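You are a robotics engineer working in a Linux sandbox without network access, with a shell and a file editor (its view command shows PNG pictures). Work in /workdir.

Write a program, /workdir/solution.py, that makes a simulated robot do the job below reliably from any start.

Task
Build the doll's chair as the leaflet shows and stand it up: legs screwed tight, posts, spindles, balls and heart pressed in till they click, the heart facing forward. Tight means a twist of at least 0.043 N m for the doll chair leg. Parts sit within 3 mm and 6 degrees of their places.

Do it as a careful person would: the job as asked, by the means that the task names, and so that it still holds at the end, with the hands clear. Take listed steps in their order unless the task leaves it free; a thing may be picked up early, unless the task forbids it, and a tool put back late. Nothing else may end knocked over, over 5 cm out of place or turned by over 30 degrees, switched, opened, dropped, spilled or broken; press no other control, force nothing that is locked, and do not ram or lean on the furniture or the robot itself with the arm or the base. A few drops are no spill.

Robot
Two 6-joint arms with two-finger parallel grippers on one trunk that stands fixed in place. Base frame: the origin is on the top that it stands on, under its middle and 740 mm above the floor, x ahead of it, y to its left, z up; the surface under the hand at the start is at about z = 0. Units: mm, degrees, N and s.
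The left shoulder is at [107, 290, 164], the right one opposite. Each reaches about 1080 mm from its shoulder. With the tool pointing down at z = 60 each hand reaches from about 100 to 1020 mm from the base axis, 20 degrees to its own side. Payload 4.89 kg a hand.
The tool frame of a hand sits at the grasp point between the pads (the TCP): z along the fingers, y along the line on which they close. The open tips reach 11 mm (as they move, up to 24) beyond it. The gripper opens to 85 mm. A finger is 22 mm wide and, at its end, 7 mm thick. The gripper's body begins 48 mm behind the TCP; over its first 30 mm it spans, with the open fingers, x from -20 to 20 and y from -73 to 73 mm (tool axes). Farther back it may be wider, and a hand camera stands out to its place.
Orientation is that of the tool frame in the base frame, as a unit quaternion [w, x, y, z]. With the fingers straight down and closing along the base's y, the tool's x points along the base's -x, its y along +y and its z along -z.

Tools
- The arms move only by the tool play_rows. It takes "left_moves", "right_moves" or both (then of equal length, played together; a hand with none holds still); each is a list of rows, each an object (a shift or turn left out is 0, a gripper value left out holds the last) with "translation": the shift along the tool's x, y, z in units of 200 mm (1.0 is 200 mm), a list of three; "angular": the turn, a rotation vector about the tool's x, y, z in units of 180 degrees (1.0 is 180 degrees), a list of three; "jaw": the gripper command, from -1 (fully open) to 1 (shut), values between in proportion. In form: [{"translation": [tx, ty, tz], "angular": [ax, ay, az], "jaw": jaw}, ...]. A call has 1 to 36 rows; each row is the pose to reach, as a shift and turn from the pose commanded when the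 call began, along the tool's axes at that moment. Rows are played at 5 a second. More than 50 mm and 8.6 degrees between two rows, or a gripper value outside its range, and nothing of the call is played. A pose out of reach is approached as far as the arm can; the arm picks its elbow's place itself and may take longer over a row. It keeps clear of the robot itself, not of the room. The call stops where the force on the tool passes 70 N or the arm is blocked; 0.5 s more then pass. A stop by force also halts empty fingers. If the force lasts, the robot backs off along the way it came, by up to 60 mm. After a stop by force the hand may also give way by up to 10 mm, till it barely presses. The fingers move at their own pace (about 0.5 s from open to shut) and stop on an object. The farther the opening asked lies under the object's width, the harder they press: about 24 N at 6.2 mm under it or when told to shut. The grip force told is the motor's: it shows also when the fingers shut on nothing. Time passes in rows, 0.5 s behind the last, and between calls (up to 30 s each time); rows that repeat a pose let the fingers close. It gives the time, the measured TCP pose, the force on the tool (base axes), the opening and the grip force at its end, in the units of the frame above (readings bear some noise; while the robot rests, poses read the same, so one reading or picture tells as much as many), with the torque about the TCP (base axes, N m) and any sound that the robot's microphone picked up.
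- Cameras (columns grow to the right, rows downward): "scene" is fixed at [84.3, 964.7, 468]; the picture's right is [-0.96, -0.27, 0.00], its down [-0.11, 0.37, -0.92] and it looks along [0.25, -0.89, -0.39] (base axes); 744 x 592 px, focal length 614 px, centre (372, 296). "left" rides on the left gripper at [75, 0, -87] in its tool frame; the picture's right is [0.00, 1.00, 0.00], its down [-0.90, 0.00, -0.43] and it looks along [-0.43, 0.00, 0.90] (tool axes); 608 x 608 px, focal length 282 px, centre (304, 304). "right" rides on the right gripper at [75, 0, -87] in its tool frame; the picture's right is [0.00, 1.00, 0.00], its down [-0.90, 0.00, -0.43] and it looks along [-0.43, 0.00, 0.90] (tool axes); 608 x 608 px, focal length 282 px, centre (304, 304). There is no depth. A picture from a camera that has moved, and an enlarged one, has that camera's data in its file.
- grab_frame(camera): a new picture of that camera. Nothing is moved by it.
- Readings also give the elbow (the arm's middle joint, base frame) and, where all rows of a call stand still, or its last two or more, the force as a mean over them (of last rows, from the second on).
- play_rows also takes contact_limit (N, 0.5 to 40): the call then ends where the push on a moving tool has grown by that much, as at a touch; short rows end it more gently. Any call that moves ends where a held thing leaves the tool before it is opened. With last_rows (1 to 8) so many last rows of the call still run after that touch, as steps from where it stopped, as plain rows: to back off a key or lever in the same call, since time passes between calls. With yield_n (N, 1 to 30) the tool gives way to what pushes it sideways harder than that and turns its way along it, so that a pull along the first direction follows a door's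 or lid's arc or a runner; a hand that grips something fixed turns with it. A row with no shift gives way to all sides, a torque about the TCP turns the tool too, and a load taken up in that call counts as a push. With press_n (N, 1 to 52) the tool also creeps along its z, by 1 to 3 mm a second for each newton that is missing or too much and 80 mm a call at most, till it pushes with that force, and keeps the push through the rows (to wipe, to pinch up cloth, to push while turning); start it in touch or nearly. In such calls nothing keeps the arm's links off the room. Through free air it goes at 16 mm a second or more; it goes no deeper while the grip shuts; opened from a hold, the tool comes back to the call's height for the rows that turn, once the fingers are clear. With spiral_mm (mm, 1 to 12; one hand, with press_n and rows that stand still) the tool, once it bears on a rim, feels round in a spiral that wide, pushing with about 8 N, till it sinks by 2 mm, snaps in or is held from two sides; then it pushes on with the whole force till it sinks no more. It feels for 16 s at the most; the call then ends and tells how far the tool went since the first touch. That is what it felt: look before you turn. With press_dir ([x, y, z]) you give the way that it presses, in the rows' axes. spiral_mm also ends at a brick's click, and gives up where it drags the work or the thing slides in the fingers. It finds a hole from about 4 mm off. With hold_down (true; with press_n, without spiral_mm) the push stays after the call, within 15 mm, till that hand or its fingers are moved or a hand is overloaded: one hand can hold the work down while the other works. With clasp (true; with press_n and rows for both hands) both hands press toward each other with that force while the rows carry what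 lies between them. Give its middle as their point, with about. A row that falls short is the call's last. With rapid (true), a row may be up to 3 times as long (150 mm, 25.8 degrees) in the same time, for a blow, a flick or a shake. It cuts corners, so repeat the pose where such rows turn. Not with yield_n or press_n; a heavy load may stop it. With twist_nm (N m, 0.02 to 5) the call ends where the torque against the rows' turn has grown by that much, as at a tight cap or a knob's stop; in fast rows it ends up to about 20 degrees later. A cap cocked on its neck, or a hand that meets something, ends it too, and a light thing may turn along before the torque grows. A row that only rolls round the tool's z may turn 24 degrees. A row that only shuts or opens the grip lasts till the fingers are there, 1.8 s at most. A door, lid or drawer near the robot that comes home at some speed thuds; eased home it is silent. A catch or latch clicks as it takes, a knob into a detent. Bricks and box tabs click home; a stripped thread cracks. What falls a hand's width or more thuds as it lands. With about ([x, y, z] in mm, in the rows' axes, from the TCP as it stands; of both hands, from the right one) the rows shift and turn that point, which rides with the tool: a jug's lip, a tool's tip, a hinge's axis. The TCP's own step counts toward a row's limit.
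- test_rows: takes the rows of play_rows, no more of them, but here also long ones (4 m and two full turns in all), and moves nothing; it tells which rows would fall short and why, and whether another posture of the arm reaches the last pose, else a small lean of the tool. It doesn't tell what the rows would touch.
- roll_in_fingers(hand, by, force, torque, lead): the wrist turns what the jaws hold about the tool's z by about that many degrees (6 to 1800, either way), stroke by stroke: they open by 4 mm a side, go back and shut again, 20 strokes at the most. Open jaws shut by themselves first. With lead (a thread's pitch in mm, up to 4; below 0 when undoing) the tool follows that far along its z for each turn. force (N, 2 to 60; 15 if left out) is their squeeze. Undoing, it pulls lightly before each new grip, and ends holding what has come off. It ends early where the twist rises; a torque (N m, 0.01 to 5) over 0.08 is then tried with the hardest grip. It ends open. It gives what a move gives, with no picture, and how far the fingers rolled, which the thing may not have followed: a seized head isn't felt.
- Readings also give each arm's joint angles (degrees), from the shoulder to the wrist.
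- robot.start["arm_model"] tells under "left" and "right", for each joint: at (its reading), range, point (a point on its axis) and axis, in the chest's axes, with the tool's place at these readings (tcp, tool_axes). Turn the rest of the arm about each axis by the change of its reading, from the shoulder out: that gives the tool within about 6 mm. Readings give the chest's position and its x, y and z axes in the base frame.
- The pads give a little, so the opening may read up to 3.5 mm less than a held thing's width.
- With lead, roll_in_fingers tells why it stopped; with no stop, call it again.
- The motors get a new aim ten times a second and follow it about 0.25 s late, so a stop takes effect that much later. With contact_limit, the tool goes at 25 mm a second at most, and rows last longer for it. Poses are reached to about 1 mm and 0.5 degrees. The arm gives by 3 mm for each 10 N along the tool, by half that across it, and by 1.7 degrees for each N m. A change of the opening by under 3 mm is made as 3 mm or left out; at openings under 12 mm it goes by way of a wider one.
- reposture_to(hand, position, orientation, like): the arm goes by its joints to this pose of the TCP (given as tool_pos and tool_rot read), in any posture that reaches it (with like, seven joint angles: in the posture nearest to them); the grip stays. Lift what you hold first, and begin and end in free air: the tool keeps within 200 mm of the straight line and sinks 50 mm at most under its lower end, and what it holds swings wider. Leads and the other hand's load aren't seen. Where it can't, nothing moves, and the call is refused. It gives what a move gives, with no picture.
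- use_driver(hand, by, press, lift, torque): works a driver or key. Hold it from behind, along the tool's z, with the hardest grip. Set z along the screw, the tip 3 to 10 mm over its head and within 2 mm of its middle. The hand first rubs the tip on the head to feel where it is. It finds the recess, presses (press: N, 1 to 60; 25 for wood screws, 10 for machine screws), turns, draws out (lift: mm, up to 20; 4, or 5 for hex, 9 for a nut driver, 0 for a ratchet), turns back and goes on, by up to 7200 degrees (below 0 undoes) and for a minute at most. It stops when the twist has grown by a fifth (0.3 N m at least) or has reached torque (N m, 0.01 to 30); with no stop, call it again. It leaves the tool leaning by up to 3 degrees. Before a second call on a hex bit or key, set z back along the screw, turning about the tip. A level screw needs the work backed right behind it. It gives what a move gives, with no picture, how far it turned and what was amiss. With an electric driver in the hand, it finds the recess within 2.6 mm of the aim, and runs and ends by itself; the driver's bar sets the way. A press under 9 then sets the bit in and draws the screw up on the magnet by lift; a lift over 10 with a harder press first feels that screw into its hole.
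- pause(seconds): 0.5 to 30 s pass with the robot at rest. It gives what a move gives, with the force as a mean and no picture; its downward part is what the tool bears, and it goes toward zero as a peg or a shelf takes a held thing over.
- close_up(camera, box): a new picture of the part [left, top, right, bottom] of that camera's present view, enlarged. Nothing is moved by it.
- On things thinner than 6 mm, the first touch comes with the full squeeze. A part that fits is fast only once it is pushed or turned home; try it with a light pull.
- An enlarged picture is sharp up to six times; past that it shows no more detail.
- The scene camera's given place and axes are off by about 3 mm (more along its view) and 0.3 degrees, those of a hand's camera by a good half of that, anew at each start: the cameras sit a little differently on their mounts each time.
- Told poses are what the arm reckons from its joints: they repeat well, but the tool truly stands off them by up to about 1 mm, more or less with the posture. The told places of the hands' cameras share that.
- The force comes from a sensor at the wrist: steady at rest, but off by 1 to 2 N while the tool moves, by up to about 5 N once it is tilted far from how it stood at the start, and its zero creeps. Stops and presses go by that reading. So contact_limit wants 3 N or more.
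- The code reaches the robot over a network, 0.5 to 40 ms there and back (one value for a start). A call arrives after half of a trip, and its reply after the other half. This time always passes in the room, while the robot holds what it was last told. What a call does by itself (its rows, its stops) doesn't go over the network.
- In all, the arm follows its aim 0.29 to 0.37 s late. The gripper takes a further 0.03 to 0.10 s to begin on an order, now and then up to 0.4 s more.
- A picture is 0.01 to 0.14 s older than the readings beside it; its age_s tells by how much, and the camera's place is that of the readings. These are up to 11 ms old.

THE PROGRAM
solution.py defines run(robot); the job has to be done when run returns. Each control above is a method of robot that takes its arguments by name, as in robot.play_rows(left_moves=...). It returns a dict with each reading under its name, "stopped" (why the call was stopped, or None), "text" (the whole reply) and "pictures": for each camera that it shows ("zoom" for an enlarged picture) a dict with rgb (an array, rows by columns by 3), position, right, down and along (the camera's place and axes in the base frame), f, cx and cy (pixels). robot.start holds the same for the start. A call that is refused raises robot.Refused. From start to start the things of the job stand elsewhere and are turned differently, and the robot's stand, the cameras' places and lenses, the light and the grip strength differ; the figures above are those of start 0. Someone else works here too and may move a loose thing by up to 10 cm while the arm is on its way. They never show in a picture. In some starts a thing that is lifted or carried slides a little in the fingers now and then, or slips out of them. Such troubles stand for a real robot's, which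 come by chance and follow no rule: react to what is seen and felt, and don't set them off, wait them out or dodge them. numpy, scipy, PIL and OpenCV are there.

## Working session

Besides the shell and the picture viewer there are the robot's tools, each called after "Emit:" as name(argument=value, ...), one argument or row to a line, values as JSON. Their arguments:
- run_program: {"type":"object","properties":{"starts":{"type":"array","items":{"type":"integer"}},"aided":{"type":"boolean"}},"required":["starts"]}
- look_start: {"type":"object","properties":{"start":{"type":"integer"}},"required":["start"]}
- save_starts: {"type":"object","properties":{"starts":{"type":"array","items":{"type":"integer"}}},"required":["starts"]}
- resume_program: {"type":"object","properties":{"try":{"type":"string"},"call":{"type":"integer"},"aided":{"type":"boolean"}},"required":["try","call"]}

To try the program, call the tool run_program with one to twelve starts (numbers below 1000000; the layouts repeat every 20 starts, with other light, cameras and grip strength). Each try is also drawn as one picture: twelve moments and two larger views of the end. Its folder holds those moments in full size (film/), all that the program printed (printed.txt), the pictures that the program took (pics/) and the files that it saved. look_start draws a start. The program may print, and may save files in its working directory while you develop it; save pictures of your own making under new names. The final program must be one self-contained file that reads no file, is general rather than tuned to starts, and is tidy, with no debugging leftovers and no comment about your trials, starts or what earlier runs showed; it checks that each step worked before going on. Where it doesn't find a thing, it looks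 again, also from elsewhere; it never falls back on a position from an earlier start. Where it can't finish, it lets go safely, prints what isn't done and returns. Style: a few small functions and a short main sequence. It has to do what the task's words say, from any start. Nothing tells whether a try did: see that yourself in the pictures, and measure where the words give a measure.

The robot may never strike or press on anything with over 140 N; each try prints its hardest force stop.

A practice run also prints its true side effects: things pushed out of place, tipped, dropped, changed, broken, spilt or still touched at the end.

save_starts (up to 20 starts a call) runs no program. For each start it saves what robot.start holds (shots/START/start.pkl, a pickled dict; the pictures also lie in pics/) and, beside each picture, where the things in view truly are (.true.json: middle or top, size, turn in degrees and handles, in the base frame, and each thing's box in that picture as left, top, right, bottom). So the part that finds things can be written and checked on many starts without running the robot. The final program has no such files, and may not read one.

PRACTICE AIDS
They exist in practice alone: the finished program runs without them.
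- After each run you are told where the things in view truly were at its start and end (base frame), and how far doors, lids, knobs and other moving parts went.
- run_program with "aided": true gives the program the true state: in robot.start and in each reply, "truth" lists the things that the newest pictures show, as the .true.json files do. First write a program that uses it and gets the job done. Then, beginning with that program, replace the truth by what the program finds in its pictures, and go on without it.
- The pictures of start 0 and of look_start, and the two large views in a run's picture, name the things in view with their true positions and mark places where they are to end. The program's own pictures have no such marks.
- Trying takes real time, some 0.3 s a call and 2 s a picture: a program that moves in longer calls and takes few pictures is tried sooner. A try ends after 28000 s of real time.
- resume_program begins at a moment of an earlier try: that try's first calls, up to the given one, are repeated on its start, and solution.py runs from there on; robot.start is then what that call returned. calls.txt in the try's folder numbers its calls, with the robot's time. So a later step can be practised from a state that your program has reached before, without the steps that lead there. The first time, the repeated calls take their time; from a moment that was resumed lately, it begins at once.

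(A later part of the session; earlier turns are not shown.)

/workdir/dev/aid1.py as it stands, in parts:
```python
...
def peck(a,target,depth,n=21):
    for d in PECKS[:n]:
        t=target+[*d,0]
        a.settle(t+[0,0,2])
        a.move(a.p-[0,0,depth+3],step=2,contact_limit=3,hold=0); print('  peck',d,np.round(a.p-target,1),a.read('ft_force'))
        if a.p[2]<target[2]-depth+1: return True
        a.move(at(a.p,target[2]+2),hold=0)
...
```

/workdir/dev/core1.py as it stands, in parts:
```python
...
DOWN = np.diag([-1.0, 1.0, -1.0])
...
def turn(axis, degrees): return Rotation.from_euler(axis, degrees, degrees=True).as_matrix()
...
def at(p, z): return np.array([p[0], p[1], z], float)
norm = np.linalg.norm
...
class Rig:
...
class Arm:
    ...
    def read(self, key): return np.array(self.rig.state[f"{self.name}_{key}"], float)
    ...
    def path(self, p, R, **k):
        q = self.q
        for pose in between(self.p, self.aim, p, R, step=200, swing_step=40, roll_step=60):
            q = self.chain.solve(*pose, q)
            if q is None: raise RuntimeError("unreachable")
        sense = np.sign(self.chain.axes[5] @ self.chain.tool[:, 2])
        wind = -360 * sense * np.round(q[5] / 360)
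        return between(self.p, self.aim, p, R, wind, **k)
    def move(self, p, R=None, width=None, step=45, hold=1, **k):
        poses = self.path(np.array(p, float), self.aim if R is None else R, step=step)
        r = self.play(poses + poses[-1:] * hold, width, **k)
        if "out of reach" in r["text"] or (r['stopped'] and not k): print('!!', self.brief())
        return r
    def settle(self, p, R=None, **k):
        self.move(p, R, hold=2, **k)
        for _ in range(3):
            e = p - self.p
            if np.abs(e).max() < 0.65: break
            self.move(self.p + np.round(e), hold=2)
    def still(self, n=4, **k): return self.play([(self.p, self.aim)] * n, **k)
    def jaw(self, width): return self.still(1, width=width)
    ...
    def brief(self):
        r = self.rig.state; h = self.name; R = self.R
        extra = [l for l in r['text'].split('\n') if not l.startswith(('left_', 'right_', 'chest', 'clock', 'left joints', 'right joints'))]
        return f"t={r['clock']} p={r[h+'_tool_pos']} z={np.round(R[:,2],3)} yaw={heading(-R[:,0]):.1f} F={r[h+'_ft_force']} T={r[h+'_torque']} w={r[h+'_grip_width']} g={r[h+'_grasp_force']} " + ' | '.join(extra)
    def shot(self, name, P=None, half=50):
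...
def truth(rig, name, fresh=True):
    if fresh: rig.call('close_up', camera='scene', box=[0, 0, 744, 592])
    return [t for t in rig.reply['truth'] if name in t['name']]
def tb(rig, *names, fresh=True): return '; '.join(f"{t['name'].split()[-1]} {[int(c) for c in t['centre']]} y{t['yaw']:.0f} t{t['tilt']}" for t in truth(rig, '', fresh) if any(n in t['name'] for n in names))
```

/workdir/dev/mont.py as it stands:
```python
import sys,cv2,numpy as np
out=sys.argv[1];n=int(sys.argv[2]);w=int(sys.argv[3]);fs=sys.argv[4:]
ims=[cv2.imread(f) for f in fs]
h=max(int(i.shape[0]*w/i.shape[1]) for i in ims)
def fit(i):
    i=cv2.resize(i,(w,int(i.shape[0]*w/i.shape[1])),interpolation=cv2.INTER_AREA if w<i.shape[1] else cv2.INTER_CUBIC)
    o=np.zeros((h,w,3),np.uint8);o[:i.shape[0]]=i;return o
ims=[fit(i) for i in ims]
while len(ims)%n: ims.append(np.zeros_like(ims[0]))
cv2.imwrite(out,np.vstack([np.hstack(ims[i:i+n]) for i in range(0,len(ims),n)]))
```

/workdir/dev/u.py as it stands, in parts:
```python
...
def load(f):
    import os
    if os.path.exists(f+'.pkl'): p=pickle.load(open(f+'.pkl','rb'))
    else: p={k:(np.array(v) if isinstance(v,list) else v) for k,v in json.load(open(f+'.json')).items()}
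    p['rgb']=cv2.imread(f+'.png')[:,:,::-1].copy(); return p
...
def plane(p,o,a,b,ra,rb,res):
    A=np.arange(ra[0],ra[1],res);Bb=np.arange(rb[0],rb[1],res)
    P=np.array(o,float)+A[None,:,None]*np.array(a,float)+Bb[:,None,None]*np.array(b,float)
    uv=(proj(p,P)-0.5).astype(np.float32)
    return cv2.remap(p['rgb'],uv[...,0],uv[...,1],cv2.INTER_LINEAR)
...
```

Emit:
resume_program(
  try="runs/010_start9",
  call=152,
  aided=true,
)

```text
start 9: the program ran to its end; ended at 370 s after 34 calls; force stops 0; side effects: ch seat is still touched; picture: runs/011_start9/film.png
truly, at the start (base frame, mm): doll chair seat middle [388.0, -20.0, 9.0], turned 85.0 degrees; chair top rail middle [498.0, -116.0, 14.0], turned -89.0 degrees; doll chair leg middle [230.0, 253.0, 65.0], turned -87.0 degrees; doll chair leg middle [233.0, 193.0, 65.0], turned -87.0 degrees; doll chair leg middle [290.0, 256.0, 65.0], turned -87.0 degrees; doll chair leg middle [293.0, 196.0, 65.0], turned -87.0 degrees; chair back post middle [238.0, -182.0, 81.0], turned 93.0 degrees; chair back post middle [242.0, -272.0, 81.0], turned 93.0 degrees; chair spindle middle [240.0, -227.0, 79.0], turned 93.0 degrees; chair spindle middle [187.0, -162.0, 79.0], turned 93.0 degrees; chair spindle middle [189.0, -207.0, 79.0], turned 93.0 degrees; chair spindle middle [191.0, -252.0, 79.0], turned 93.0 degrees; chair spindle middle [194.0, -297.0, 79.0], turned 93.0 degrees; chair ball finial middle [224.0, 125.0, 13.0], turned 161.0 degrees; chair ball finial middle [484.0, 260.0, 13.0], turned 137.0 degrees; wooden heart middle [254.0, 59.0, 19.0], turned -56.0 degrees
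truly, at the end (base frame, mm): doll chair seat middle [396.0, -25.0, 109.0], turned 64.0 degrees; chair top rail middle [498.0, -116.0, 14.0], turned -89.0 degrees; doll chair leg middle [345.0, -61.0, 55.0], turned 115.0 degrees; doll chair leg middle [415.0, -95.0, 55.0], turned 109.0 degrees; doll chair leg middle [394.0, 38.0, 55.0], turned 101.0 degrees; doll chair leg middle [464.0, 3.0, 55.0], turned 97.0 degrees; chair back post middle [238.0, -182.0, 81.0], turned 93.0 degrees; chair back post middle [242.0, -272.0, 81.0], turned 93.0 degrees; chair spindle middle [240.0, -227.0, 79.0], turned 93.0 degrees; chair spindle middle [187.0, -162.0, 79.0], turned 93.0 degrees; chair spindle middle [189.0, -207.0, 79.0], turned 93.0 degrees; chair spindle middle [191.0, -252.0, 79.0], turned 93.0 degrees; chair spindle middle [194.0, -297.0, 79.0], turned 93.0 degrees; chair ball finial middle [224.0, 125.0, 13.0], turned 161.0 degrees; chair ball finial middle [484.0, 260.0, 13.0], turned 137.0 degrees; wooden heart middle [254.0, 59.0, 19.0], turned -56.0 degrees
True
[-5.1988031  22.49142908 99.32343809 31.82208832 30.19738169 90.000677  ]
t=332.0 p=[462.9, 111.7, 190.2] z=[-0.428 -0.904  0.001] yaw=154.7 F=[-1.0, 1.6, -2.4] T=[-0.37, 0.05, 0.2] w=50.0 g=0.0 
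t=338.6 p=[405.3, -86.5, 100.2] z=[ 0.002  0.002 -1.   ] yaw=4.5 F=[0.8, -1.3, 0.7] T=[0.0, 0.08, -0.01] w=16.7 g=30.7 
t=340.8 p=[405.2, -86.5, 129.6] z=[ 0.002 -0.002 -1.   ] yaw=4.6 F=[0.8, 0.3, -2.6] T=[-0.21, 0.08, -0.02] w=16.7 g=31.0  seat [398, -26, 36] y67 t178; leg [404, -86, 92] y15 t178; leg [333, -55, 91] y21 t178; leg [448, 15, 89] y30 t178; leg [376, 45, 88] y34 t178
t=343.3 p=[404.3, -86.6, 281.5] z=[ 0.002 -0.002 -1.   ] yaw=4.6 F=[0.7, -0.7, -3.5] T=[-0.06, 0.09, -0.01] w=16.7 g=30.3  seat [397, -26, 188] y67 t178
t=344.4 p=[404.1, -86.7, 280.5] z=[ 0.002  0.002 -1.   ] yaw=3.6 F=[0.6, -0.1, -2.7] T=[-0.15, 0.07, -0.01] w=16.7 g=31.1  seat [398, -26, 187] y66 t178; leg [403, -87, 243] y14 t178; leg [332, -54, 242] y21 t178; leg [448, 14, 240] y29 t178; leg [377, 46, 239] y33 t178
t=349.1 p=[423.6, 30.3, 187.1] z=[-0.429 -0.903 -0.   ] yaw=154.6 F=[-1.2, 1.7, -2.9] T=[-0.42, 0.09, 0.23] w=50.0 g=0.0 
t=350.3 p=[423.8, 31.4, 187.1] z=[-0.428 -0.904  0.008] yaw=154.7 F=[-1.6, 4.4, -2.7] T=[-0.72, 0.03, 0.22] w=18.1 g=30.2 
t=350.3 p=[404.1, -86.8, 280.4] z=[-0.     0.002 -1.   ] yaw=3.4 F=[0.3, -2.9, -2.8] T=[-0.11, 0.08, -0.03] w=16.7 g=30.8 
t=351.4 p=[423.9, 30.4, 186.9] z=[-0.426 -0.904 -0.005] yaw=154.8 F=[-1.2, 1.7, -2.9] T=[-0.27, 0.0, 0.24] w=18.1 g=31.0  seat [398, -26, 187] y66 t180
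t=360.7 p=[424.0, 30.0, 187.1] z=[-0.425 -0.905 -0.007] yaw=-25.2 F=[-1.1, 1.3, -2.8] T=[-0.25, 0.0, 0.18] w=18.1 g=30.6  seat [396, -25, 186] y64 t1; leg [345, -61, 132] y115 t1; leg [415, -95, 131] y109 t1; leg [394, 38, 133] y101 t1; leg [464, 3, 133] y97 t1
t=365.2 p=[423.4, 31.3, 108.8] z=[-0.426 -0.905  0.003] yaw=-25.2 F=[-1.0, 1.4, -1.4] T=[-0.58, -0.03, 0.18] w=18.1 g=30.7 stopped in row 11 (left hand): the force on the tool changed by as much as was asked; the commanded pose now lies on the row's line, as far along as the tool got seat [396, -24, 109] y64 t0; leg [345, -60, 55] y115 t0; leg [415, -95, 55] y109 t0; leg [394, 39, 55] y101 t0; leg [464, 4, 55] y97 t0
```

```bash
cd /workdir/runs/011_start9; tail -1 calls.txt; python3 ../../dev/mont.py ../../dev/m.jpg 3 500 l0.png r0.png l2.png r1.png r2.png $(ls film/* | tail -1)
```

```text
186 369.5 s close_up
```

View /workdir/dev/m.jpg

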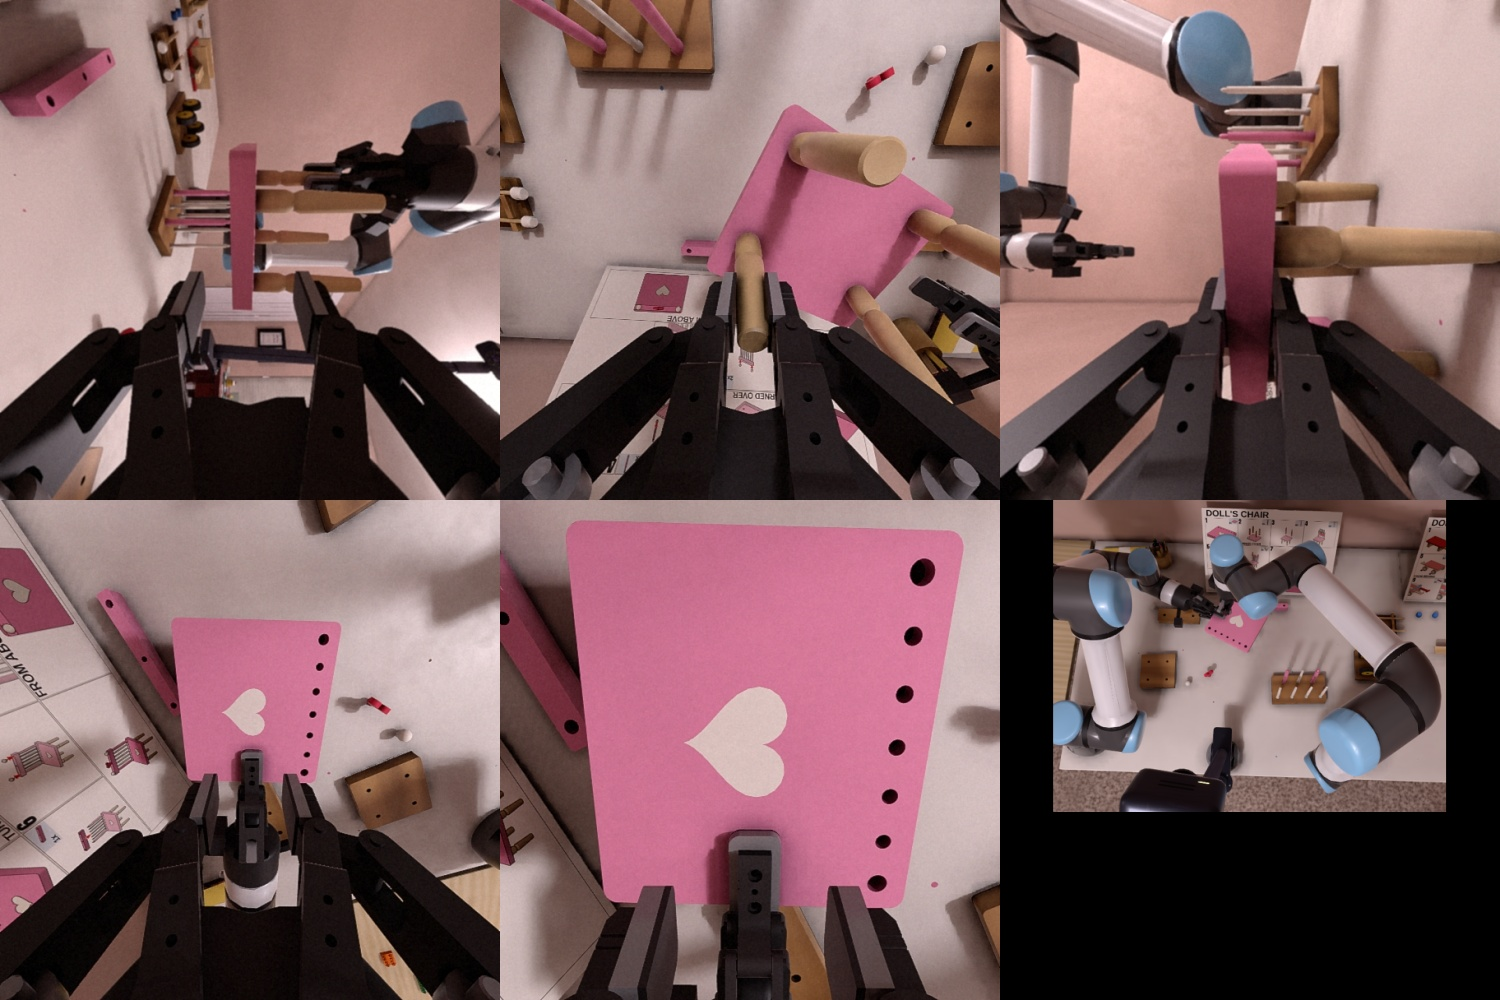

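```bash
cd /workdir/dev; cat >> u.py <<'E'
def darks(p,c,z,half=110,res=0.1,lo=15,hi=150):
    im=plane(p,[c[0],c[1],z],[1,0,0],[0,1,0],(-half,half),(-half,half),res).astype(np.float32)
    b=cv2.GaussianBlur(im[...,2],(0,0),1); bg=cv2.resize(cv2.medianBlur(cv2.resize(b,None,fx=.1,fy=.1,interpolation=cv2.INTER_AREA).astype(np.uint8),19),b.shape[::-1])
    n,l,st,cen=cv2.connectedComponentsWithStats((b<0.68*bg).astype(np.uint8))
    return [(np.array([c[0]-half+x*res,c[1]-half+y*res,z]),2*np.sqrt(s[4]/np.pi)*res) for (x,y),s in zip(cen,st) if lo<s[4]*res*res<hi and abs(s[2]-s[3])<0.15*s[2] and s[4]>0.7*s[2]*s[3]]
E
python3 -c "
from u import *
np.set_printoptions(precision=2,suppress=True)
p=load('../runs/011_start9/r2')
H=darks(p,[396,-24],118)
for i,(h,d) in enumerate(H): print(h,round(d,2),np.linalg.norm(h-H[0][0]).round(2))
m=np.mean([h for h,d in H],0);print(m,np.linalg.norm(m[:2]-[396,-24]))
for i in range(8):
  p=load(f'../runs/009_start9/c{i}'); print([(h[:2],round(float(d),1)) for h,d in darks(p,[388,-20],18)])
"
cd ..; cat >> dev/aid1.py <<'E'
import sys; sys.path.insert(0,'/workdir/dev')
import u
def rods_stage(rig,order):
    a=rig.right
    seat=truth(rig,'seat')[0]; c=np.array(seat['centre']); M=turn('z',seat['yaw'])
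    R=M@DOWN
    row=at(c,118)+M@[0,56,0]
    a.move(at(a.p,330)); a.move(at(row,330),R); a.settle(at(row,200))
    H=sorted([h for h,d in u.darks(a.shot('h',row,130),row,118,80)],key=lambda h:-h[1]); print(np.round(H,1))
    posts=truth(rig,'post'); sp=truth(rig,'spindle',False)
    jobs=[(posts[0],0),(posts[1],6)]+[(sp[i],i+1) for i in range(5)]
    for j in order:
        t,k=jobs[j]
        P=np.array(t['centre']); gz=128
        a.move(at(a.p,400)); a.move(at(P,400),R,width=28); a.move(at(P,190)); a.settle(at(P,gz)); a.jaw(0)
        a.move(at(P,gz+20),step=10); a.move(at(P,400)); a.move(at(H[k],400)); a.move(H[k]+[0,0,gz-10+6],step=30)
        a.shot(f'p{j}',H[k],50); print(a.brief(),[x for x in truth(rig,t['name'],False) if x['centre'][2]>100][-1])
        ok=peck(a,H[k]+[0,0,gz-10],3.5)
        for f in (6,12,18,24,30):
            r=a.still(4,press_n=f); print(f,a.brief())
            if 'click' in r['text']: break
        print(tb(rig,t['name']))
        a.still(3,press_n=1)
        a.jaw(22); print(a.brief())
    a.move(at(a.p,400))
E
cat dev/core1.py dev/aid1.py > solution.py; cat >> solution.py <<'E'
def run(robot):
    rig=Rig(robot); rods_stage(rig,range(7))
E
```

```text
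[459.69 -61.45 118.  ] 5.82 0.0
[318.28 -55.83 118.  ] 8.8 141.52
[327.67 -36.93 118.  ] 6.78 134.27
[337.08 -18.05 118.  ] 6.78 130.06
[346.48   0.85 118.  ] 6.76 129.22
[355.86  19.74 118.  ] 6.78 131.8
[365.27  38.63 118.  ] 6.77 137.59
[374.66  57.51 118.  ] 8.77 146.22
[360.62  -6.94 118.  ] 39.27564758985054
[(array([411.36, -78.08]), 10.9), (array([334.17, -70.76]), 10.9), (array([421.71,  30.77]), 10.9), (array([344.5 ,  38.11]), 10.9)]
[(array([411.8 , -78.72]), 10.9), (array([422.15,  30.12]), 10.9), (array([344.96,  37.46]), 10.9)]
[(array([413.22, -78.98]), 10.9), (array([336.  , -71.67]), 10.9), (array([423.55,  29.93]), 10.9), (array([346.31,  37.29]), 10.8)]
[(array([413.87, -78.31]), 10.9), (array([336.68, -71.03]), 10.8), (array([424.17,  30.54]), 10.9), (array([346.98,  37.87]), 10.7)]
[(array([411.29, -76.75]), 10.9), (array([334.11, -69.47]), 10.9), (array([421.58,  32.08]), 10.9), (array([345.85,  37.91]), 8.0)]
[(array([412.09, -76.34]), 10.9), (array([334.86, -69.05]), 10.9), (array([422.4 ,  32.55]), 10.9), (array([345.18,  39.86]), 10.9)]
[(array([413.19, -76.05]), 10.9), (array([336.01, -68.73]), 10.8), (array([423.53,  32.83]), 10.9), (array([346.37,  40.16]), 10.7)]
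[(array([413.88, -77.05]), 10.9), (array([336.67, -69.76]), 10.8), (array([424.21,  31.82]), 10.9), (array([347.04,  39.14]), 10.6)]
```

Emit:
resume_program(
  try="runs/011_start9",
  call=184,
  aided=true,
)

```text
start 9: the program ran to its end; ended at 587 s after 152 calls; force stops 0; side effects: ch seat is still touched; picture: runs/012_start9/film.png
truly, at the start (base frame, mm): doll chair seat middle [388.0, -20.0, 9.0], turned 85.0 degrees; chair top rail middle [498.0, -116.0, 14.0], turned -89.0 degrees; doll chair leg middle [230.0, 253.0, 65.0], turned -87.0 degrees; doll chair leg middle [233.0, 193.0, 65.0], turned -87.0 degrees; doll chair leg middle [290.0, 256.0, 65.0], turned -87.0 degrees; doll chair leg middle [293.0, 196.0, 65.0], turned -87.0 degrees; chair back post middle [238.0, -182.0, 81.0], turned 93.0 degrees; chair back post middle [242.0, -272.0, 81.0], turned 93.0 degrees; chair spindle middle [240.0, -227.0, 79.0], turned 93.0 degrees; chair spindle middle [187.0, -162.0, 79.0], turned 93.0 degrees; chair spindle middle [189.0, -207.0, 79.0], turned 93.0 degrees; chair spindle middle [191.0, -252.0, 79.0], turned 93.0 degrees; chair spindle middle [194.0, -297.0, 79.0], turned 93.0 degrees; chair ball finial middle [224.0, 125.0, 13.0], turned 161.0 degrees; chair ball finial middle [484.0, 260.0, 13.0], turned 137.0 degrees; wooden heart middle [254.0, 59.0, 19.0], turned -56.0 degrees
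truly, at the end (base frame, mm): doll chair seat middle [396.0, -25.0, 109.0], turned 64.0 degrees; chair top rail middle [498.0, -116.0, 14.0], turned -89.0 degrees; doll chair leg middle [345.0, -61.0, 55.0], turned 115.0 degrees; doll chair leg middle [415.0, -96.0, 55.0], turned 109.0 degrees; doll chair leg middle [394.0, 38.0, 55.0], turned 101.0 degrees; doll chair leg middle [464.0, 3.0, 55.0], turned 96.0 degrees; chair back post middle [375.0, 56.0, 179.0], turned 93.0 degrees; chair back post middle [319.0, -57.0, 179.0], turned 93.0 degrees; chair spindle middle [366.0, 37.0, 177.0], turned 93.0 degrees; chair spindle middle [356.0, 18.0, 177.0], turned 93.0 degrees; chair spindle middle [347.0, -1.0, 177.0], turned 93.0 degrees; chair spindle middle [338.0, -19.0, 177.0], turned 93.0 degrees; chair spindle middle [194.0, -297.0, 79.0], turned 93.0 degrees; chair ball finial middle [224.0, 125.0, 13.0], turned 161.0 degrees; chair ball finial middle [484.0, 260.0, 13.0], turned 137.0 degrees; wooden heart middle [254.0, 59.0, 19.0], turned -56.0 degrees
.04, 0.0] w=21.6 g=0.1 
!! t=559.6 p=[194.2, -297.2, 184.3] z=[ 0.  0. -1.] yaw=64.1 F=[-0.4, -0.4, 0.0] T=[0.04, -0.07, 0.0] w=27.5 g=0.1 right hand out of reach, approached as far as the arm can: row 1 (row 1: the arm would meet the robot's body; short by 25.0 mm and 0.0 degrees)
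!! t=560.5 p=[194.1, -297.2, 184.3] z=[ 0.  0. -1.] yaw=64.1 F=[-0.2, -0.2, 0.0] T=[0.01, -0.03, 0.0] w=27.5 g=0.0 right hand out of reach, approached as far as the arm can: row 1 (row 1: the arm would meet the robot's body; short by 28.0 mm and 0.0 degrees)
!! t=561.4 p=[194.1, -297.2, 184.3] z=[ 0.  0. -1.] yaw=64.1 F=[-0.3, -0.1, 0.0] T=[0.0, -0.04, 0.0] w=27.5 g=0.1 right hand out of reach, approached as far as the arm can: row 1 (row 1: the arm would meet the robot's body; short by 28.0 mm and 0.0 degrees)
!! t=562.4 p=[194.1, -297.1, 184.3] z=[ 0.  0. -1.] yaw=64.1 F=[-0.4, -0.2, -0.2] T=[0.01, -0.06, 0.01] w=27.5 g=0.1 right hand out of reach, approached as far as the arm can: row 1 (row 1: the arm would meet the robot's body; short by 28.0 mm and 0.0 degrees)
!! t=564.8 p=[194.4, -297.3, 171.0] z=[ 0.002  0.001 -1.   ] yaw=64.1 F=[0.1, 0.0, 11.2] T=[-0.02, 0.04, 0.0] w=0.0 g=21.1 right hand out of reach, approached as far as the arm can: row 3 (row 3: the arm would meet the robot's body; short by 10.0 mm and 0.0 degrees)
t=571.3 p=[328.2, -37.6, 242.8] z=[ 0.  0. -1.] yaw=64.1 F=[0.5, 0.0, 0.4] T=[0.0, 0.06, -0.01] w=0.0 g=25.7  {'name': 'chair spindle', 'centre': [338.0, -19.0, 177.0], 'size': [11.0, 11.0, 138.0], 'yaw': 93.0, 'tilt': 0, 'foot_top_z': [108.0, 246.0]}
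  peck (0, 0) [ 0.3 -0.2 -5.4] [ 0.3 -0.7  0.1]
6 t=575.6 p=[328.4, -37.7, 222.2] z=[ 0.  0. -1.] yaw=64.1 F=[-0.1, 0.1, 0.2] T=[-0.03, -0.02, -0.01] w=0.0 g=24.4 
12 t=577.2 p=[328.3, -37.6, 204.8] z=[ 0.  0. -1.] yaw=64.1 F=[0.0, 0.2, 0.8] T=[-0.05, 0.0, -0.02] w=0.0 g=25.0 
18 t=578.7 p=[328.3, -37.6, 184.5] z=[ 0.  0. -1.] yaw=64.1 F=[-0.1, -0.2, -0.1] T=[-0.02, 0.0, -0.02] w=0.0 g=25.5 
24 t=580.2 p=[328.4, -37.1, 162.2] z=[ 0.004  0.005 -1.   ] yaw=64.1 F=[0.4, 0.5, 5.4] T=[0.12, -0.04, -0.01] w=0.0 g=25.2 
30 t=581.7 p=[330.0, -35.0, 160.3] z=[ 0.023  0.031 -0.999] yaw=64.0 F=[-0.3, 0.5, 26.4] T=[0.79, -0.47, 0.0] w=0.0 g=20.8 
spindle [365, 37, 177] y93 t0; spindle [356, 19, 177] y93 t0; spindle [347, -1, 177] y93 t0; spindle [337, -19, 177] y93 t0; spindle [194, -297, 79] y93 t0
t=584.5 p=[328.7, -36.8, 162.3] z=[ 0.004  0.009 -1.   ] yaw=64.1 F=[0.6, 1.0, 0.2] T=[-0.15, 0.05, -0.01] w=21.9 g=0.1
```

```bash
cd /workdir; d=$(ls -d runs/* | tail -1); head -38 $d/printed.txt | sed 's/the commanded pose now.*//' | cut -c1-300; tail -1 $d/calls.txt
```

```text
[[375.2  57.2 118. ]
 [365.8  38.3 118. ]
 [356.4  19.3 118. ]
 [347.    0.5 118. ]
 [337.6 -18.5 118. ]
 [328.2 -37.4 118. ]
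 [318.8 -56.2 118. ]]
t=390.6 p=[375.2, 56.7, 242.6] z=[ 0.001  0.003 -1.   ] yaw=63.9 F=[0.3, 0.1, 0.2] T=[-0.01, 0.05, 0.0] w=11.9 g=30.6  {'name': 'chair back post', 'centre': [374.0, 56.0, 195.0], 'size': [15.0, 15.0, 142.0], 'yaw': 93.0, 'tilt': 0, 'foot_top_z': [124.0, 266.0]}
  peck (0, 0) [-0.1 -0.2 -4.5] [ 0.7 -0.6  0.1]
6 t=395.0 p=[375.5, 57.4, 227.2] z=[ 0.001  0.003 -1.   ] yaw=63.9 F=[0.1, -0.1, 8.4] T=[-0.14, 0.18, 0.0] w=11.9 g=30.6 
12 t=396.5 p=[375.2, 57.8, 227.1] z=[ 0.005  0.003 -1.   ] yaw=63.9 F=[0.8, -0.5, 10.9] T=[-0.17, 0.11, -0.01] w=11.9 g=30.7 
18 t=398.0 p=[375.3, 57.4, 226.1] z=[ 0.007  0.007 -1.   ] yaw=63.9 F=[0.0, -0.9, 17.9] T=[-0.1, 0.08, -0.01] w=11.9 g=30.0 heard: snap
24 t=399.5 p=[375.1, 57.6, 222.2] z=[ 0.007  0.007 -1.   ] yaw=63.9 F=[0.4, -1.4, 20.5] T=[-0.07, 0.1, 0.01] w=11.9 g=31.0 
30 t=401.0 p=[375.5, 58.0, 214.1] z=[ 0.007  0.007 -1.   ] yaw=63.9 F=[-0.1, -0.7, 19.8] T=[-0.03, 0.05, 0.0] w=12.4 g=31.2 
post [375, 57, 179] y93 t1; post [242, -272, 81] y93 t0
t=403.4 p=[375.0, 57.2, 213.2] z=[-0.005  0.004 -1.   ] yaw=64.0 F=[0.3, 0.3, -0.3] T=[-0.05, 0.05, 0.02] w=21.6 g=0.2 
t=420.2 p=[318.5, -56.3, 242.2] z=[-0.003  0.001 -1.   ] yaw=64.0 F=[-0.3, 0.4, 0.2] T=[-0.06, -0.02, 0.01] w=11.9 g=30.7  {'name': 'chair back post', 'centre': [318.0, -55.0, 195.0], 'size': [15.0, 15.0, 142.0], 'yaw': 93.0, 'tilt': 0, 'foot_top_z': [124.0, 266.0]}
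  peck (0, 0) [-0.4 -0.1 -4.4] [ 0.5 -0.5  1. ]
6 t=424.6 p=[318.3, -56.5, 227.7] z=[ 0.  0. -1.] yaw=64.0 F=[0.1, -0.8, 0.6] T=[0.05, -0.02, -0.01] w=11.9 g=31.1 
12 t=426.1 p=[319.2, -55.6, 226.7] z=[ 0.  0. -1.] yaw=64.0 F=[-0.5, -1.1, 11.1] T=[0.02, 0.13, 0.0] w=11.9 g=30.7 
18 t=427.6 p=[319.1, -55.9, 225.8] z=[ 0.001  0.003 -1.   ] yaw=64.0 F=[-1.3, -2.1, 17.8] T=[-0.08, 0.03, -0.01] w=11.9 g=31.0 heard: snap
24 t=429.1 p=[319.0, -55.7, 223.2] z=[ 0.003  0.002 -1.   ] yaw=64.0 F=[-1.3, -1.8, 19.3] T=[-0.04, 0.03, 0.01] w=11.9 g=30.8 
30 t=430.6 p=[319.3, -55.9, 216.2] z=[ 0.004  0.005 -1.   ] yaw=64.0 F=[-0.4, -0.1, 20.3] T=[-0.07, 0.13, 0.0] w=11.9 g=30.8 
post [375, 56, 179] y93 t0; post [319, -56, 179] y93 t1
t=433.0 p=[318.0, -56.4, 215.6] z=[ 0.001  0.003 -1.   ] yaw=64.0 F=[0.7, 0.1, 0.3] T=[-0.02, 0.1, -0.02] w=21.6 g=0.1 
t=449.2 p=[365.3, 38.1, 241.9] z=[ 0.001  0.003 -1.   ] yaw=64.0 F=[1.0, -0.1, 0.1] T=[0.0, 0.13, 0.0] w=8.1 g=31.0  {'name': 'chair spindle', 'centre': [365.0, 38.0, 192.0], 'size': [11.0, 11.0, 138.0], 'yaw': 93.0, 'tilt': 0, 'foot_top_z': [123.0, 261.0]}
  peck (0, 0) [ 0.4 -0.3 -4.1] [0.7 0.3 0.4]
6 t=456.1 p=[366.5, 38.4, 227.9] z=[ 0.001  0.003 -1.   ] yaw=64.0 F=[-0.2, 0.4, 8.8] T=[-0.19, 0.14, 0.01] w=8.1 g=30.9 
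12 t=457.6 p=[366.1, 38.7, 227.7] z=[ 0.005  0.003 -1.   ] yaw=64.0 F=[0.2, 0.1, 11.2] T=[-0.14, 0.01, 0.01] w=8.1 g=30.9 
18 t=459.1 p=[366.6, 39.3, 226.4] z=[ 0.007  0.004 -1.   ] yaw=64.0 F=[-0.6, -1.1, 17.7] T=[-0.09, 0.06, 0.01] w=8.1 g=30.9 heard: snap
24 t=460.6 p=[366.5, 39.3, 222.4] z=[ 0.007  0.007 -1.   ] yaw=64.0 F=[-0.2, -1.3, 18.9] T=[-0.05, 0.08, 0.0] w=8.1 g=31.0 
30 t=462.2 p=[366.4, 38.8, 213.6] z=[ 0.005  0.008 -1.   ] yaw=64.0 F=[-0.2, 0.1, 19.1] T=[-0.09, 0.03, 0.0] w=8.1 g=30.8 
spindle [366, 38, 177] y93 t1; spindle [187, -162, 79] y93 t0; spindle [189, -207, 79] y93 t0; spindle [191, -252, 79] y93 t0; spindle [194, -297, 79] y93 t0
t=464.6 p=[366.0, 37.9, 213.9] z=[-0.007  0.003 -1.   ] yaw=64.1 F=[0.4, -0.1, 0.2] T=[0.0, 0.06, 0.0] w=21.6 g=0.0 
t=480.8 p=[355.7, 19.4, 242.6] z=[-0.002  0.003 -1.   ] yaw=64.1 F=[0.2, 0.6, 0.1] T=[-0.12, 0.02, -0.01] w=8.1 g=30.9  {'name': 'chair spindle', 'centre': [355.0, 20.0, 193.0], 'size': [11.0, 11.0, 138.0], 'yaw': 93.0, 'tilt': 0, 'foot_top_z': [124.0, 262.0]}
  peck (0, 0) [ 0.4 -0.2 -4.8] [ 0.7 -0.1  0. ]
6 t=485.1 p=[356.9, 19.6, 227.8] z=[-0.002  0.003 -1.   ] yaw=64.1 F=[0.4, -0.9, 7.5] T=[-0.02, 0.12, 0.0] w=8.1 g=31.0 
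12 t=486.6 p=[357.3, 19.9, 227.6] z=[-0.001  0.002 -1.   ] yaw=64.1 F=[0.1, -0.4, 11.6] T=[-0.05, 0.14, 0.0] w=8.1 g=30.9 
336 586.6 s play_rows
```

```bash
cd /workdir; grep -n "peck\|snap" runs/012_start9/printed.txt | tail -9 | cut -c1-60; awk '$2>540 && $2<560' runs/012_start9/calls.txt | tr '\n' ';'; grep -n "w=21" runs/012_start9/printed.txt | cut -c1-50
```

```text
27:  peck (0, 0) [ 0.4 -0.3 -4.1] [0.7 0.3 0.4]
30:18 t=459.1 p=[366.6, 39.3, 226.4] z=[ 0.007  0.004 -1.   
36:  peck (0, 0) [ 0.4 -0.2 -4.8] [ 0.7 -0.1  0. ]
39:18 t=488.1 p=[356.9, 19.5, 226.3] z=[ 0.002  0.004 -1.   
45:  peck (0, 0) [ 0.   0.3 -4.2] [ 0.8 -0.3  1. ]
47:12 t=516.0 p=[347.4, 0.6, 225.7] z=[ 0.003  0.007 -1.   ]
54:  peck (0, 0) [ 0.1  0.3 -4.6] [ 0.2 -0.3  0.6]
57:18 t=547.1 p=[337.6, -17.7, 225.8] z=[ 0.004  0.005 -1.  
68:  peck (0, 0) [ 0.3 -0.2 -5.4] [ 0.3 -0.7  0.1]
303 541.1 s play_rows;304 542.6 s play_rows;305 544.1 s play_rows;306 545.6 s play_rows;307 547.1 s play_rows;308 548.6 s play_rows;309 550.1 s play_rows;310 550.1 s close_up;311 551.5 s play_rows;312 552.6 s play_rows;313 554.5 s play_rows;314 556.8 s play_rows;315 558.7 s play_rows;316 559.6 s play_rows;16:t=403.4 p=[375.0, 57.2, 213.2] z=[-0.005  0.004
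25:t=433.0 p=[318.0, -56.4, 215.6] z=[ 0.001  0.00
34:t=464.6 p=[366.0, 37.9, 213.9] z=[-0.007  0.003
43:t=493.6 p=[356.7, 19.6, 213.1] z=[-0.002  0.003
52:t=523.0 p=[346.6, 0.6, 212.2] z=[ 0.001  0.006 
61:t=552.6 p=[337.8, -18.6, 211.9] z=[-0.007  0.00
75:t=584.5 p=[328.7, -36.8, 162.3] z=[ 0.004  0.00
```

```bash
cd /workdir; python3 - <<'E'
s=open('dev/aid1.py').read()
s=s.replace("a.move(at(P,400),R,width=28)","a.move(at(P,400),turn('z',150)@DOWN,width=28)").replace("a.move(at(H[k],400));","a.move(at(H[k],400),R);").replace("'click' in","'snap' in")
s=s.replace("    a.move(at(a.p,330)); a.move(at(row,330),R); a.settle(at(row,200))\n    H=sorted([h for h,d in u.darks(a.shot('h',row,130),row,118,80)],key=lambda h:-h[1]); print(np.round(H,1))","    H={5:np.array([328.2,-37.6,118])}")
s+='''
def rail_stage(rig):
    a=rig.right
    seat=truth(rig,'seat')[0]; M=turn('z',63.6); rail=truth(rig,'rail',False)[0]
    P=np.array(rail['centre']); R=turn('z',rail['yaw']+180)@DOWN
    a.move(at(P,400),R,width=32); a.move(at(P,100)); a.shot('rail0',P,150); a.move(at(P,50),step=20); a.settle(at(P,27)); a.jaw(0); print(a.brief())
    a.move(at(P,50),step=10); a.move(at(P,330)); a.shot('rail1'); print(tb(rig,'rail'))
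    row=np.array([346.9,-0.3,0])
    a.move(at(row,330),M@DOWN); a.settle(at(row,250+27+4)); a.shot('rail2'); rig.left.shot('rail2l');  print(tb(rig,'rail','post','spindle'))
    a.move(at(row,255),step=1,contact_limit=3,hold=0); print(a.brief())
    for f in (6,12,15,18):
        r=a.still(5,press_n=f); print(f,a.brief(),tb(rig,'rail'))
    a.shot('rail3');rig.left.shot('rail3l')
'''
open('dev/aid1.py','w').write(s)
E
cat dev/core1.py dev/aid1.py > solution.py; cat >> solution.py <<'E'
def run(robot):
    rig=Rig(robot); rods_stage(rig,[6]); a=rig.right
    a.move([347,0,300]); a.shot('tops',[347,0,245],150)
    a.move([347,0,300],turn('z',154)@DOWN); a.shot('tops2',[347,0,245],150);a.move([347,0,400])
    rail_stage(rig)
E
```

```text
(no output)
```

Emit:
resume_program(
  try="runs/012_start9",
  call=312,
  aided=true,
)

```text
start 9: the program ran to its end; ended at 625 s after 60 calls; force stops 0; side effects: ch seat is still touched; ch crest is still touched; picture: runs/013_start9/film.png
truly, at the start (base frame, mm): doll chair seat middle [388.0, -20.0, 9.0], turned 85.0 degrees; chair top rail middle [498.0, -116.0, 14.0], turned -89.0 degrees; doll chair leg middle [230.0, 253.0, 65.0], turned -87.0 degrees; doll chair leg middle [233.0, 193.0, 65.0], turned -87.0 degrees; doll chair leg middle [290.0, 256.0, 65.0], turned -87.0 degrees; doll chair leg middle [293.0, 196.0, 65.0], turned -87.0 degrees; chair back post middle [238.0, -182.0, 81.0], turned 93.0 degrees; chair back post middle [242.0, -272.0, 81.0], turned 93.0 degrees; chair spindle middle [240.0, -227.0, 79.0], turned 93.0 degrees; chair spindle middle [187.0, -162.0, 79.0], turned 93.0 degrees; chair spindle middle [189.0, -207.0, 79.0], turned 93.0 degrees; chair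 spindle middle [191.0, -252.0, 79.0], turned 93.0 degrees; chair spindle middle [194.0, -297.0, 79.0], turned 93.0 degrees; chair ball finial middle [224.0, 125.0, 13.0], turned 161.0 degrees; chair ball finial middle [484.0, 260.0, 13.0], turned 137.0 degrees; wooden heart middle [254.0, 59.0, 19.0], turned -56.0 degrees
truly, at the end (base frame, mm): doll chair seat middle [396.0, -25.0, 109.0], turned 63.0 degrees; chair top rail middle [348.0, 0.0, 252.0], turned -117.0 degrees; doll chair leg middle [345.0, -60.0, 55.0], turned 114.0 degrees; doll chair leg middle [414.0, -95.0, 55.0], turned 108.0 degrees; doll chair leg middle [394.0, 38.0, 55.0], turned 100.0 degrees; doll chair leg middle [464.0, 3.0, 55.0], turned 96.0 degrees; chair back post middle [375.0, 57.0, 179.0], turned 92.0 degrees; chair back post middle [319.0, -56.0, 179.0], turned 93.0 degrees; chair spindle middle [366.0, 38.0, 177.0], turned 92.0 degrees; chair spindle middle [356.0, 19.0, 177.0], turned 92.0 degrees; chair spindle middle [347.0, 0.0, 177.0], turned 92.0 degrees; chair spindle middle [337.0, -18.0, 177.0], turned 92.0 degrees; chair spindle middle [284.0, -31.0, 5.0], turned -31.0 degrees; chair ball finial middle [224.0, 125.0, 13.0], turned 161.0 degrees; chair ball finial middle [484.0, 260.0, 13.0], turned 137.0 degrees; wooden heart middle [254.0, 59.0, 19.0], turned -56.0 degrees
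es)
t=573.1 p=[329.4, -38.9, 243.0] z=[ 0.007 -0.    -1.   ] yaw=64.0 F=[0.3, 0.7, 0.9] T=[-0.07, 0.07, 0.01] w=7.6 g=30.6  {'name': 'chair spindle', 'centre': [331.0, -36.0, 187.0], 'size': [11.0, 11.0, 138.0], 'yaw': 7.0, 'tilt': 1, 'foot_top_z': [118.0, 256.0]}
  peck (0, 0) [-0.2  0.3 -5.3] [-0.2 -0.2 19.5]
6 t=580.1 p=[327.9, -38.1, 231.0] z=[ 0.013  0.001 -1.   ] yaw=63.9 F=[1.4, 0.4, 7.6] T=[-0.06, -0.1, 0.0] w=8.1 g=30.7 
12 t=581.6 p=[327.8, -37.9, 230.9] z=[ 0.013  0.001 -1.   ] yaw=63.9 F=[0.4, -0.2, 12.0] T=[-0.04, -0.08, 0.0] w=8.1 g=30.7 
18 t=583.1 p=[327.9, -37.7, 230.8] z=[ 0.016  0.001 -1.   ] yaw=63.9 F=[0.4, -0.6, 16.6] T=[-0.07, -0.04, -0.02] w=8.1 g=30.8 
24 t=584.6 p=[328.5, -37.6, 227.6] z=[ 0.016  0.005 -1.   ] yaw=63.9 F=[0.2, 0.2, 18.6] T=[-0.06, -0.02, 0.0] w=8.1 g=31.2 
30 t=586.1 p=[327.9, -37.5, 219.9] z=[ 0.015  0.002 -1.   ] yaw=63.9 F=[0.6, 0.0, 19.4] T=[-0.12, 0.01, -0.04] w=8.1 g=31.3 
spindle [365, 37, 177] y93 t0; spindle [356, 19, 177] y93 t0; spindle [346, 0, 177] y93 t0; spindle [337, -19, 177] y93 t0; spindle [329, -35, 187] y8 t1
t=588.6 p=[327.2, -38.0, 220.2] z=[ 0.001 -0.002 -1.   ] yaw=64.0 F=[0.4, 0.1, 0.0] T=[-0.04, 0.07, 0.0] w=21.6 g=0.0 
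t=605.5 p=[497.4, -116.6, 26.8] z=[ 0.004 -0.007 -1.   ] yaw=91.0 F=[-0.1, 0.1, 0.7] T=[-0.14, 0.02, -0.02] w=15.9 g=30.5 
rail [497, -115, 317] y-89 t0
rail [347, 0, 269] y-117 t0; post [375, 56, 179] y92 t0; post [318, -56, 179] y93 t0; spindle [366, 37, 177] y92 t0; spindle [356, 19, 177] y92 t0; spindle [347, 0, 177] y92 t0; spindle [337, -19, 177] y92 t0; spindle [284, -31, 5] y-31 t91
t=617.6 p=[347.4, -0.5, 264.5] z=[-0.001 -0.006 -1.   ] yaw=63.5 F=[-0.2, 0.0, 0.2] T=[0.0, -0.01, -0.03] w=15.9 g=31.0 stopped in row 21 (right hand): the force on the tool changed by as much as was asked; the commanded pose now lies on the row's line, as far along as the tool got
6 t=619.3 p=[347.5, -0.2, 264.4] z=[-0.001 -0.006 -1.   ] yaw=63.5 F=[-0.9, -0.4, 5.1] T=[-0.08, 0.06, -0.05] w=15.9 g=30.5  rail [347, 0, 252] y-117 t0
12 t=621.0 p=[347.5, 0.0, 264.3] z=[ 0.001 -0.006 -1.   ] yaw=63.3 F=[-1.5, -0.9, 11.5] T=[-0.06, 0.08, -0.05] w=15.9 g=30.8  rail [347, 0, 252] y-117 t0
15 t=622.8 p=[347.4, 0.2, 264.4] z=[ 0.002 -0.003 -1.   ] yaw=63.3 F=[-1.4, -1.3, 12.7] T=[0.14, -0.07, -0.06] w=15.9 g=30.8  rail [348, 1, 252] y-117 t0
18 t=624.5 p=[347.4, -0.1, 264.3] z=[ 0.004  0.    -1.   ] yaw=63.3 F=[-1.5, -0.4, 17.6] T=[0.06, 0.04, -0.05] w=15.9 g=30.2  rail [348, 0, 252] y-117 t0
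```

```bash
cd /workdir; cd $(ls -d runs/* | tail -1); tail -22 calls.txt | tr '\n' ';';  python3 ../../dev/mont.py ../../dev/m.jpg 3 560 tops.png tops2.png rail0.png rail2.png rail3.png rail3l.png
```

```text
351 604.4 s play_rows;352 605.5 s play_rows;353 607.0 s play_rows;354 609.3 s play_rows;355 609.4 s grab_frame;356 609.4 s close_up;357 611.3 s play_rows;358 612.8 s play_rows;359 612.9 s grab_frame;360 612.9 s grab_frame;361 612.9 s close_up;362 617.6 s play_rows;363 619.3 s play_rows;364 619.3 s close_up;365 621.0 s play_rows;366 621.0 s close_up;367 622.8 s play_rows;368 622.8 s close_up;369 624.5 s play_rows;370 624.5 s close_up;371 624.6 s grab_frame;372 624.6 s grab_frame;
```

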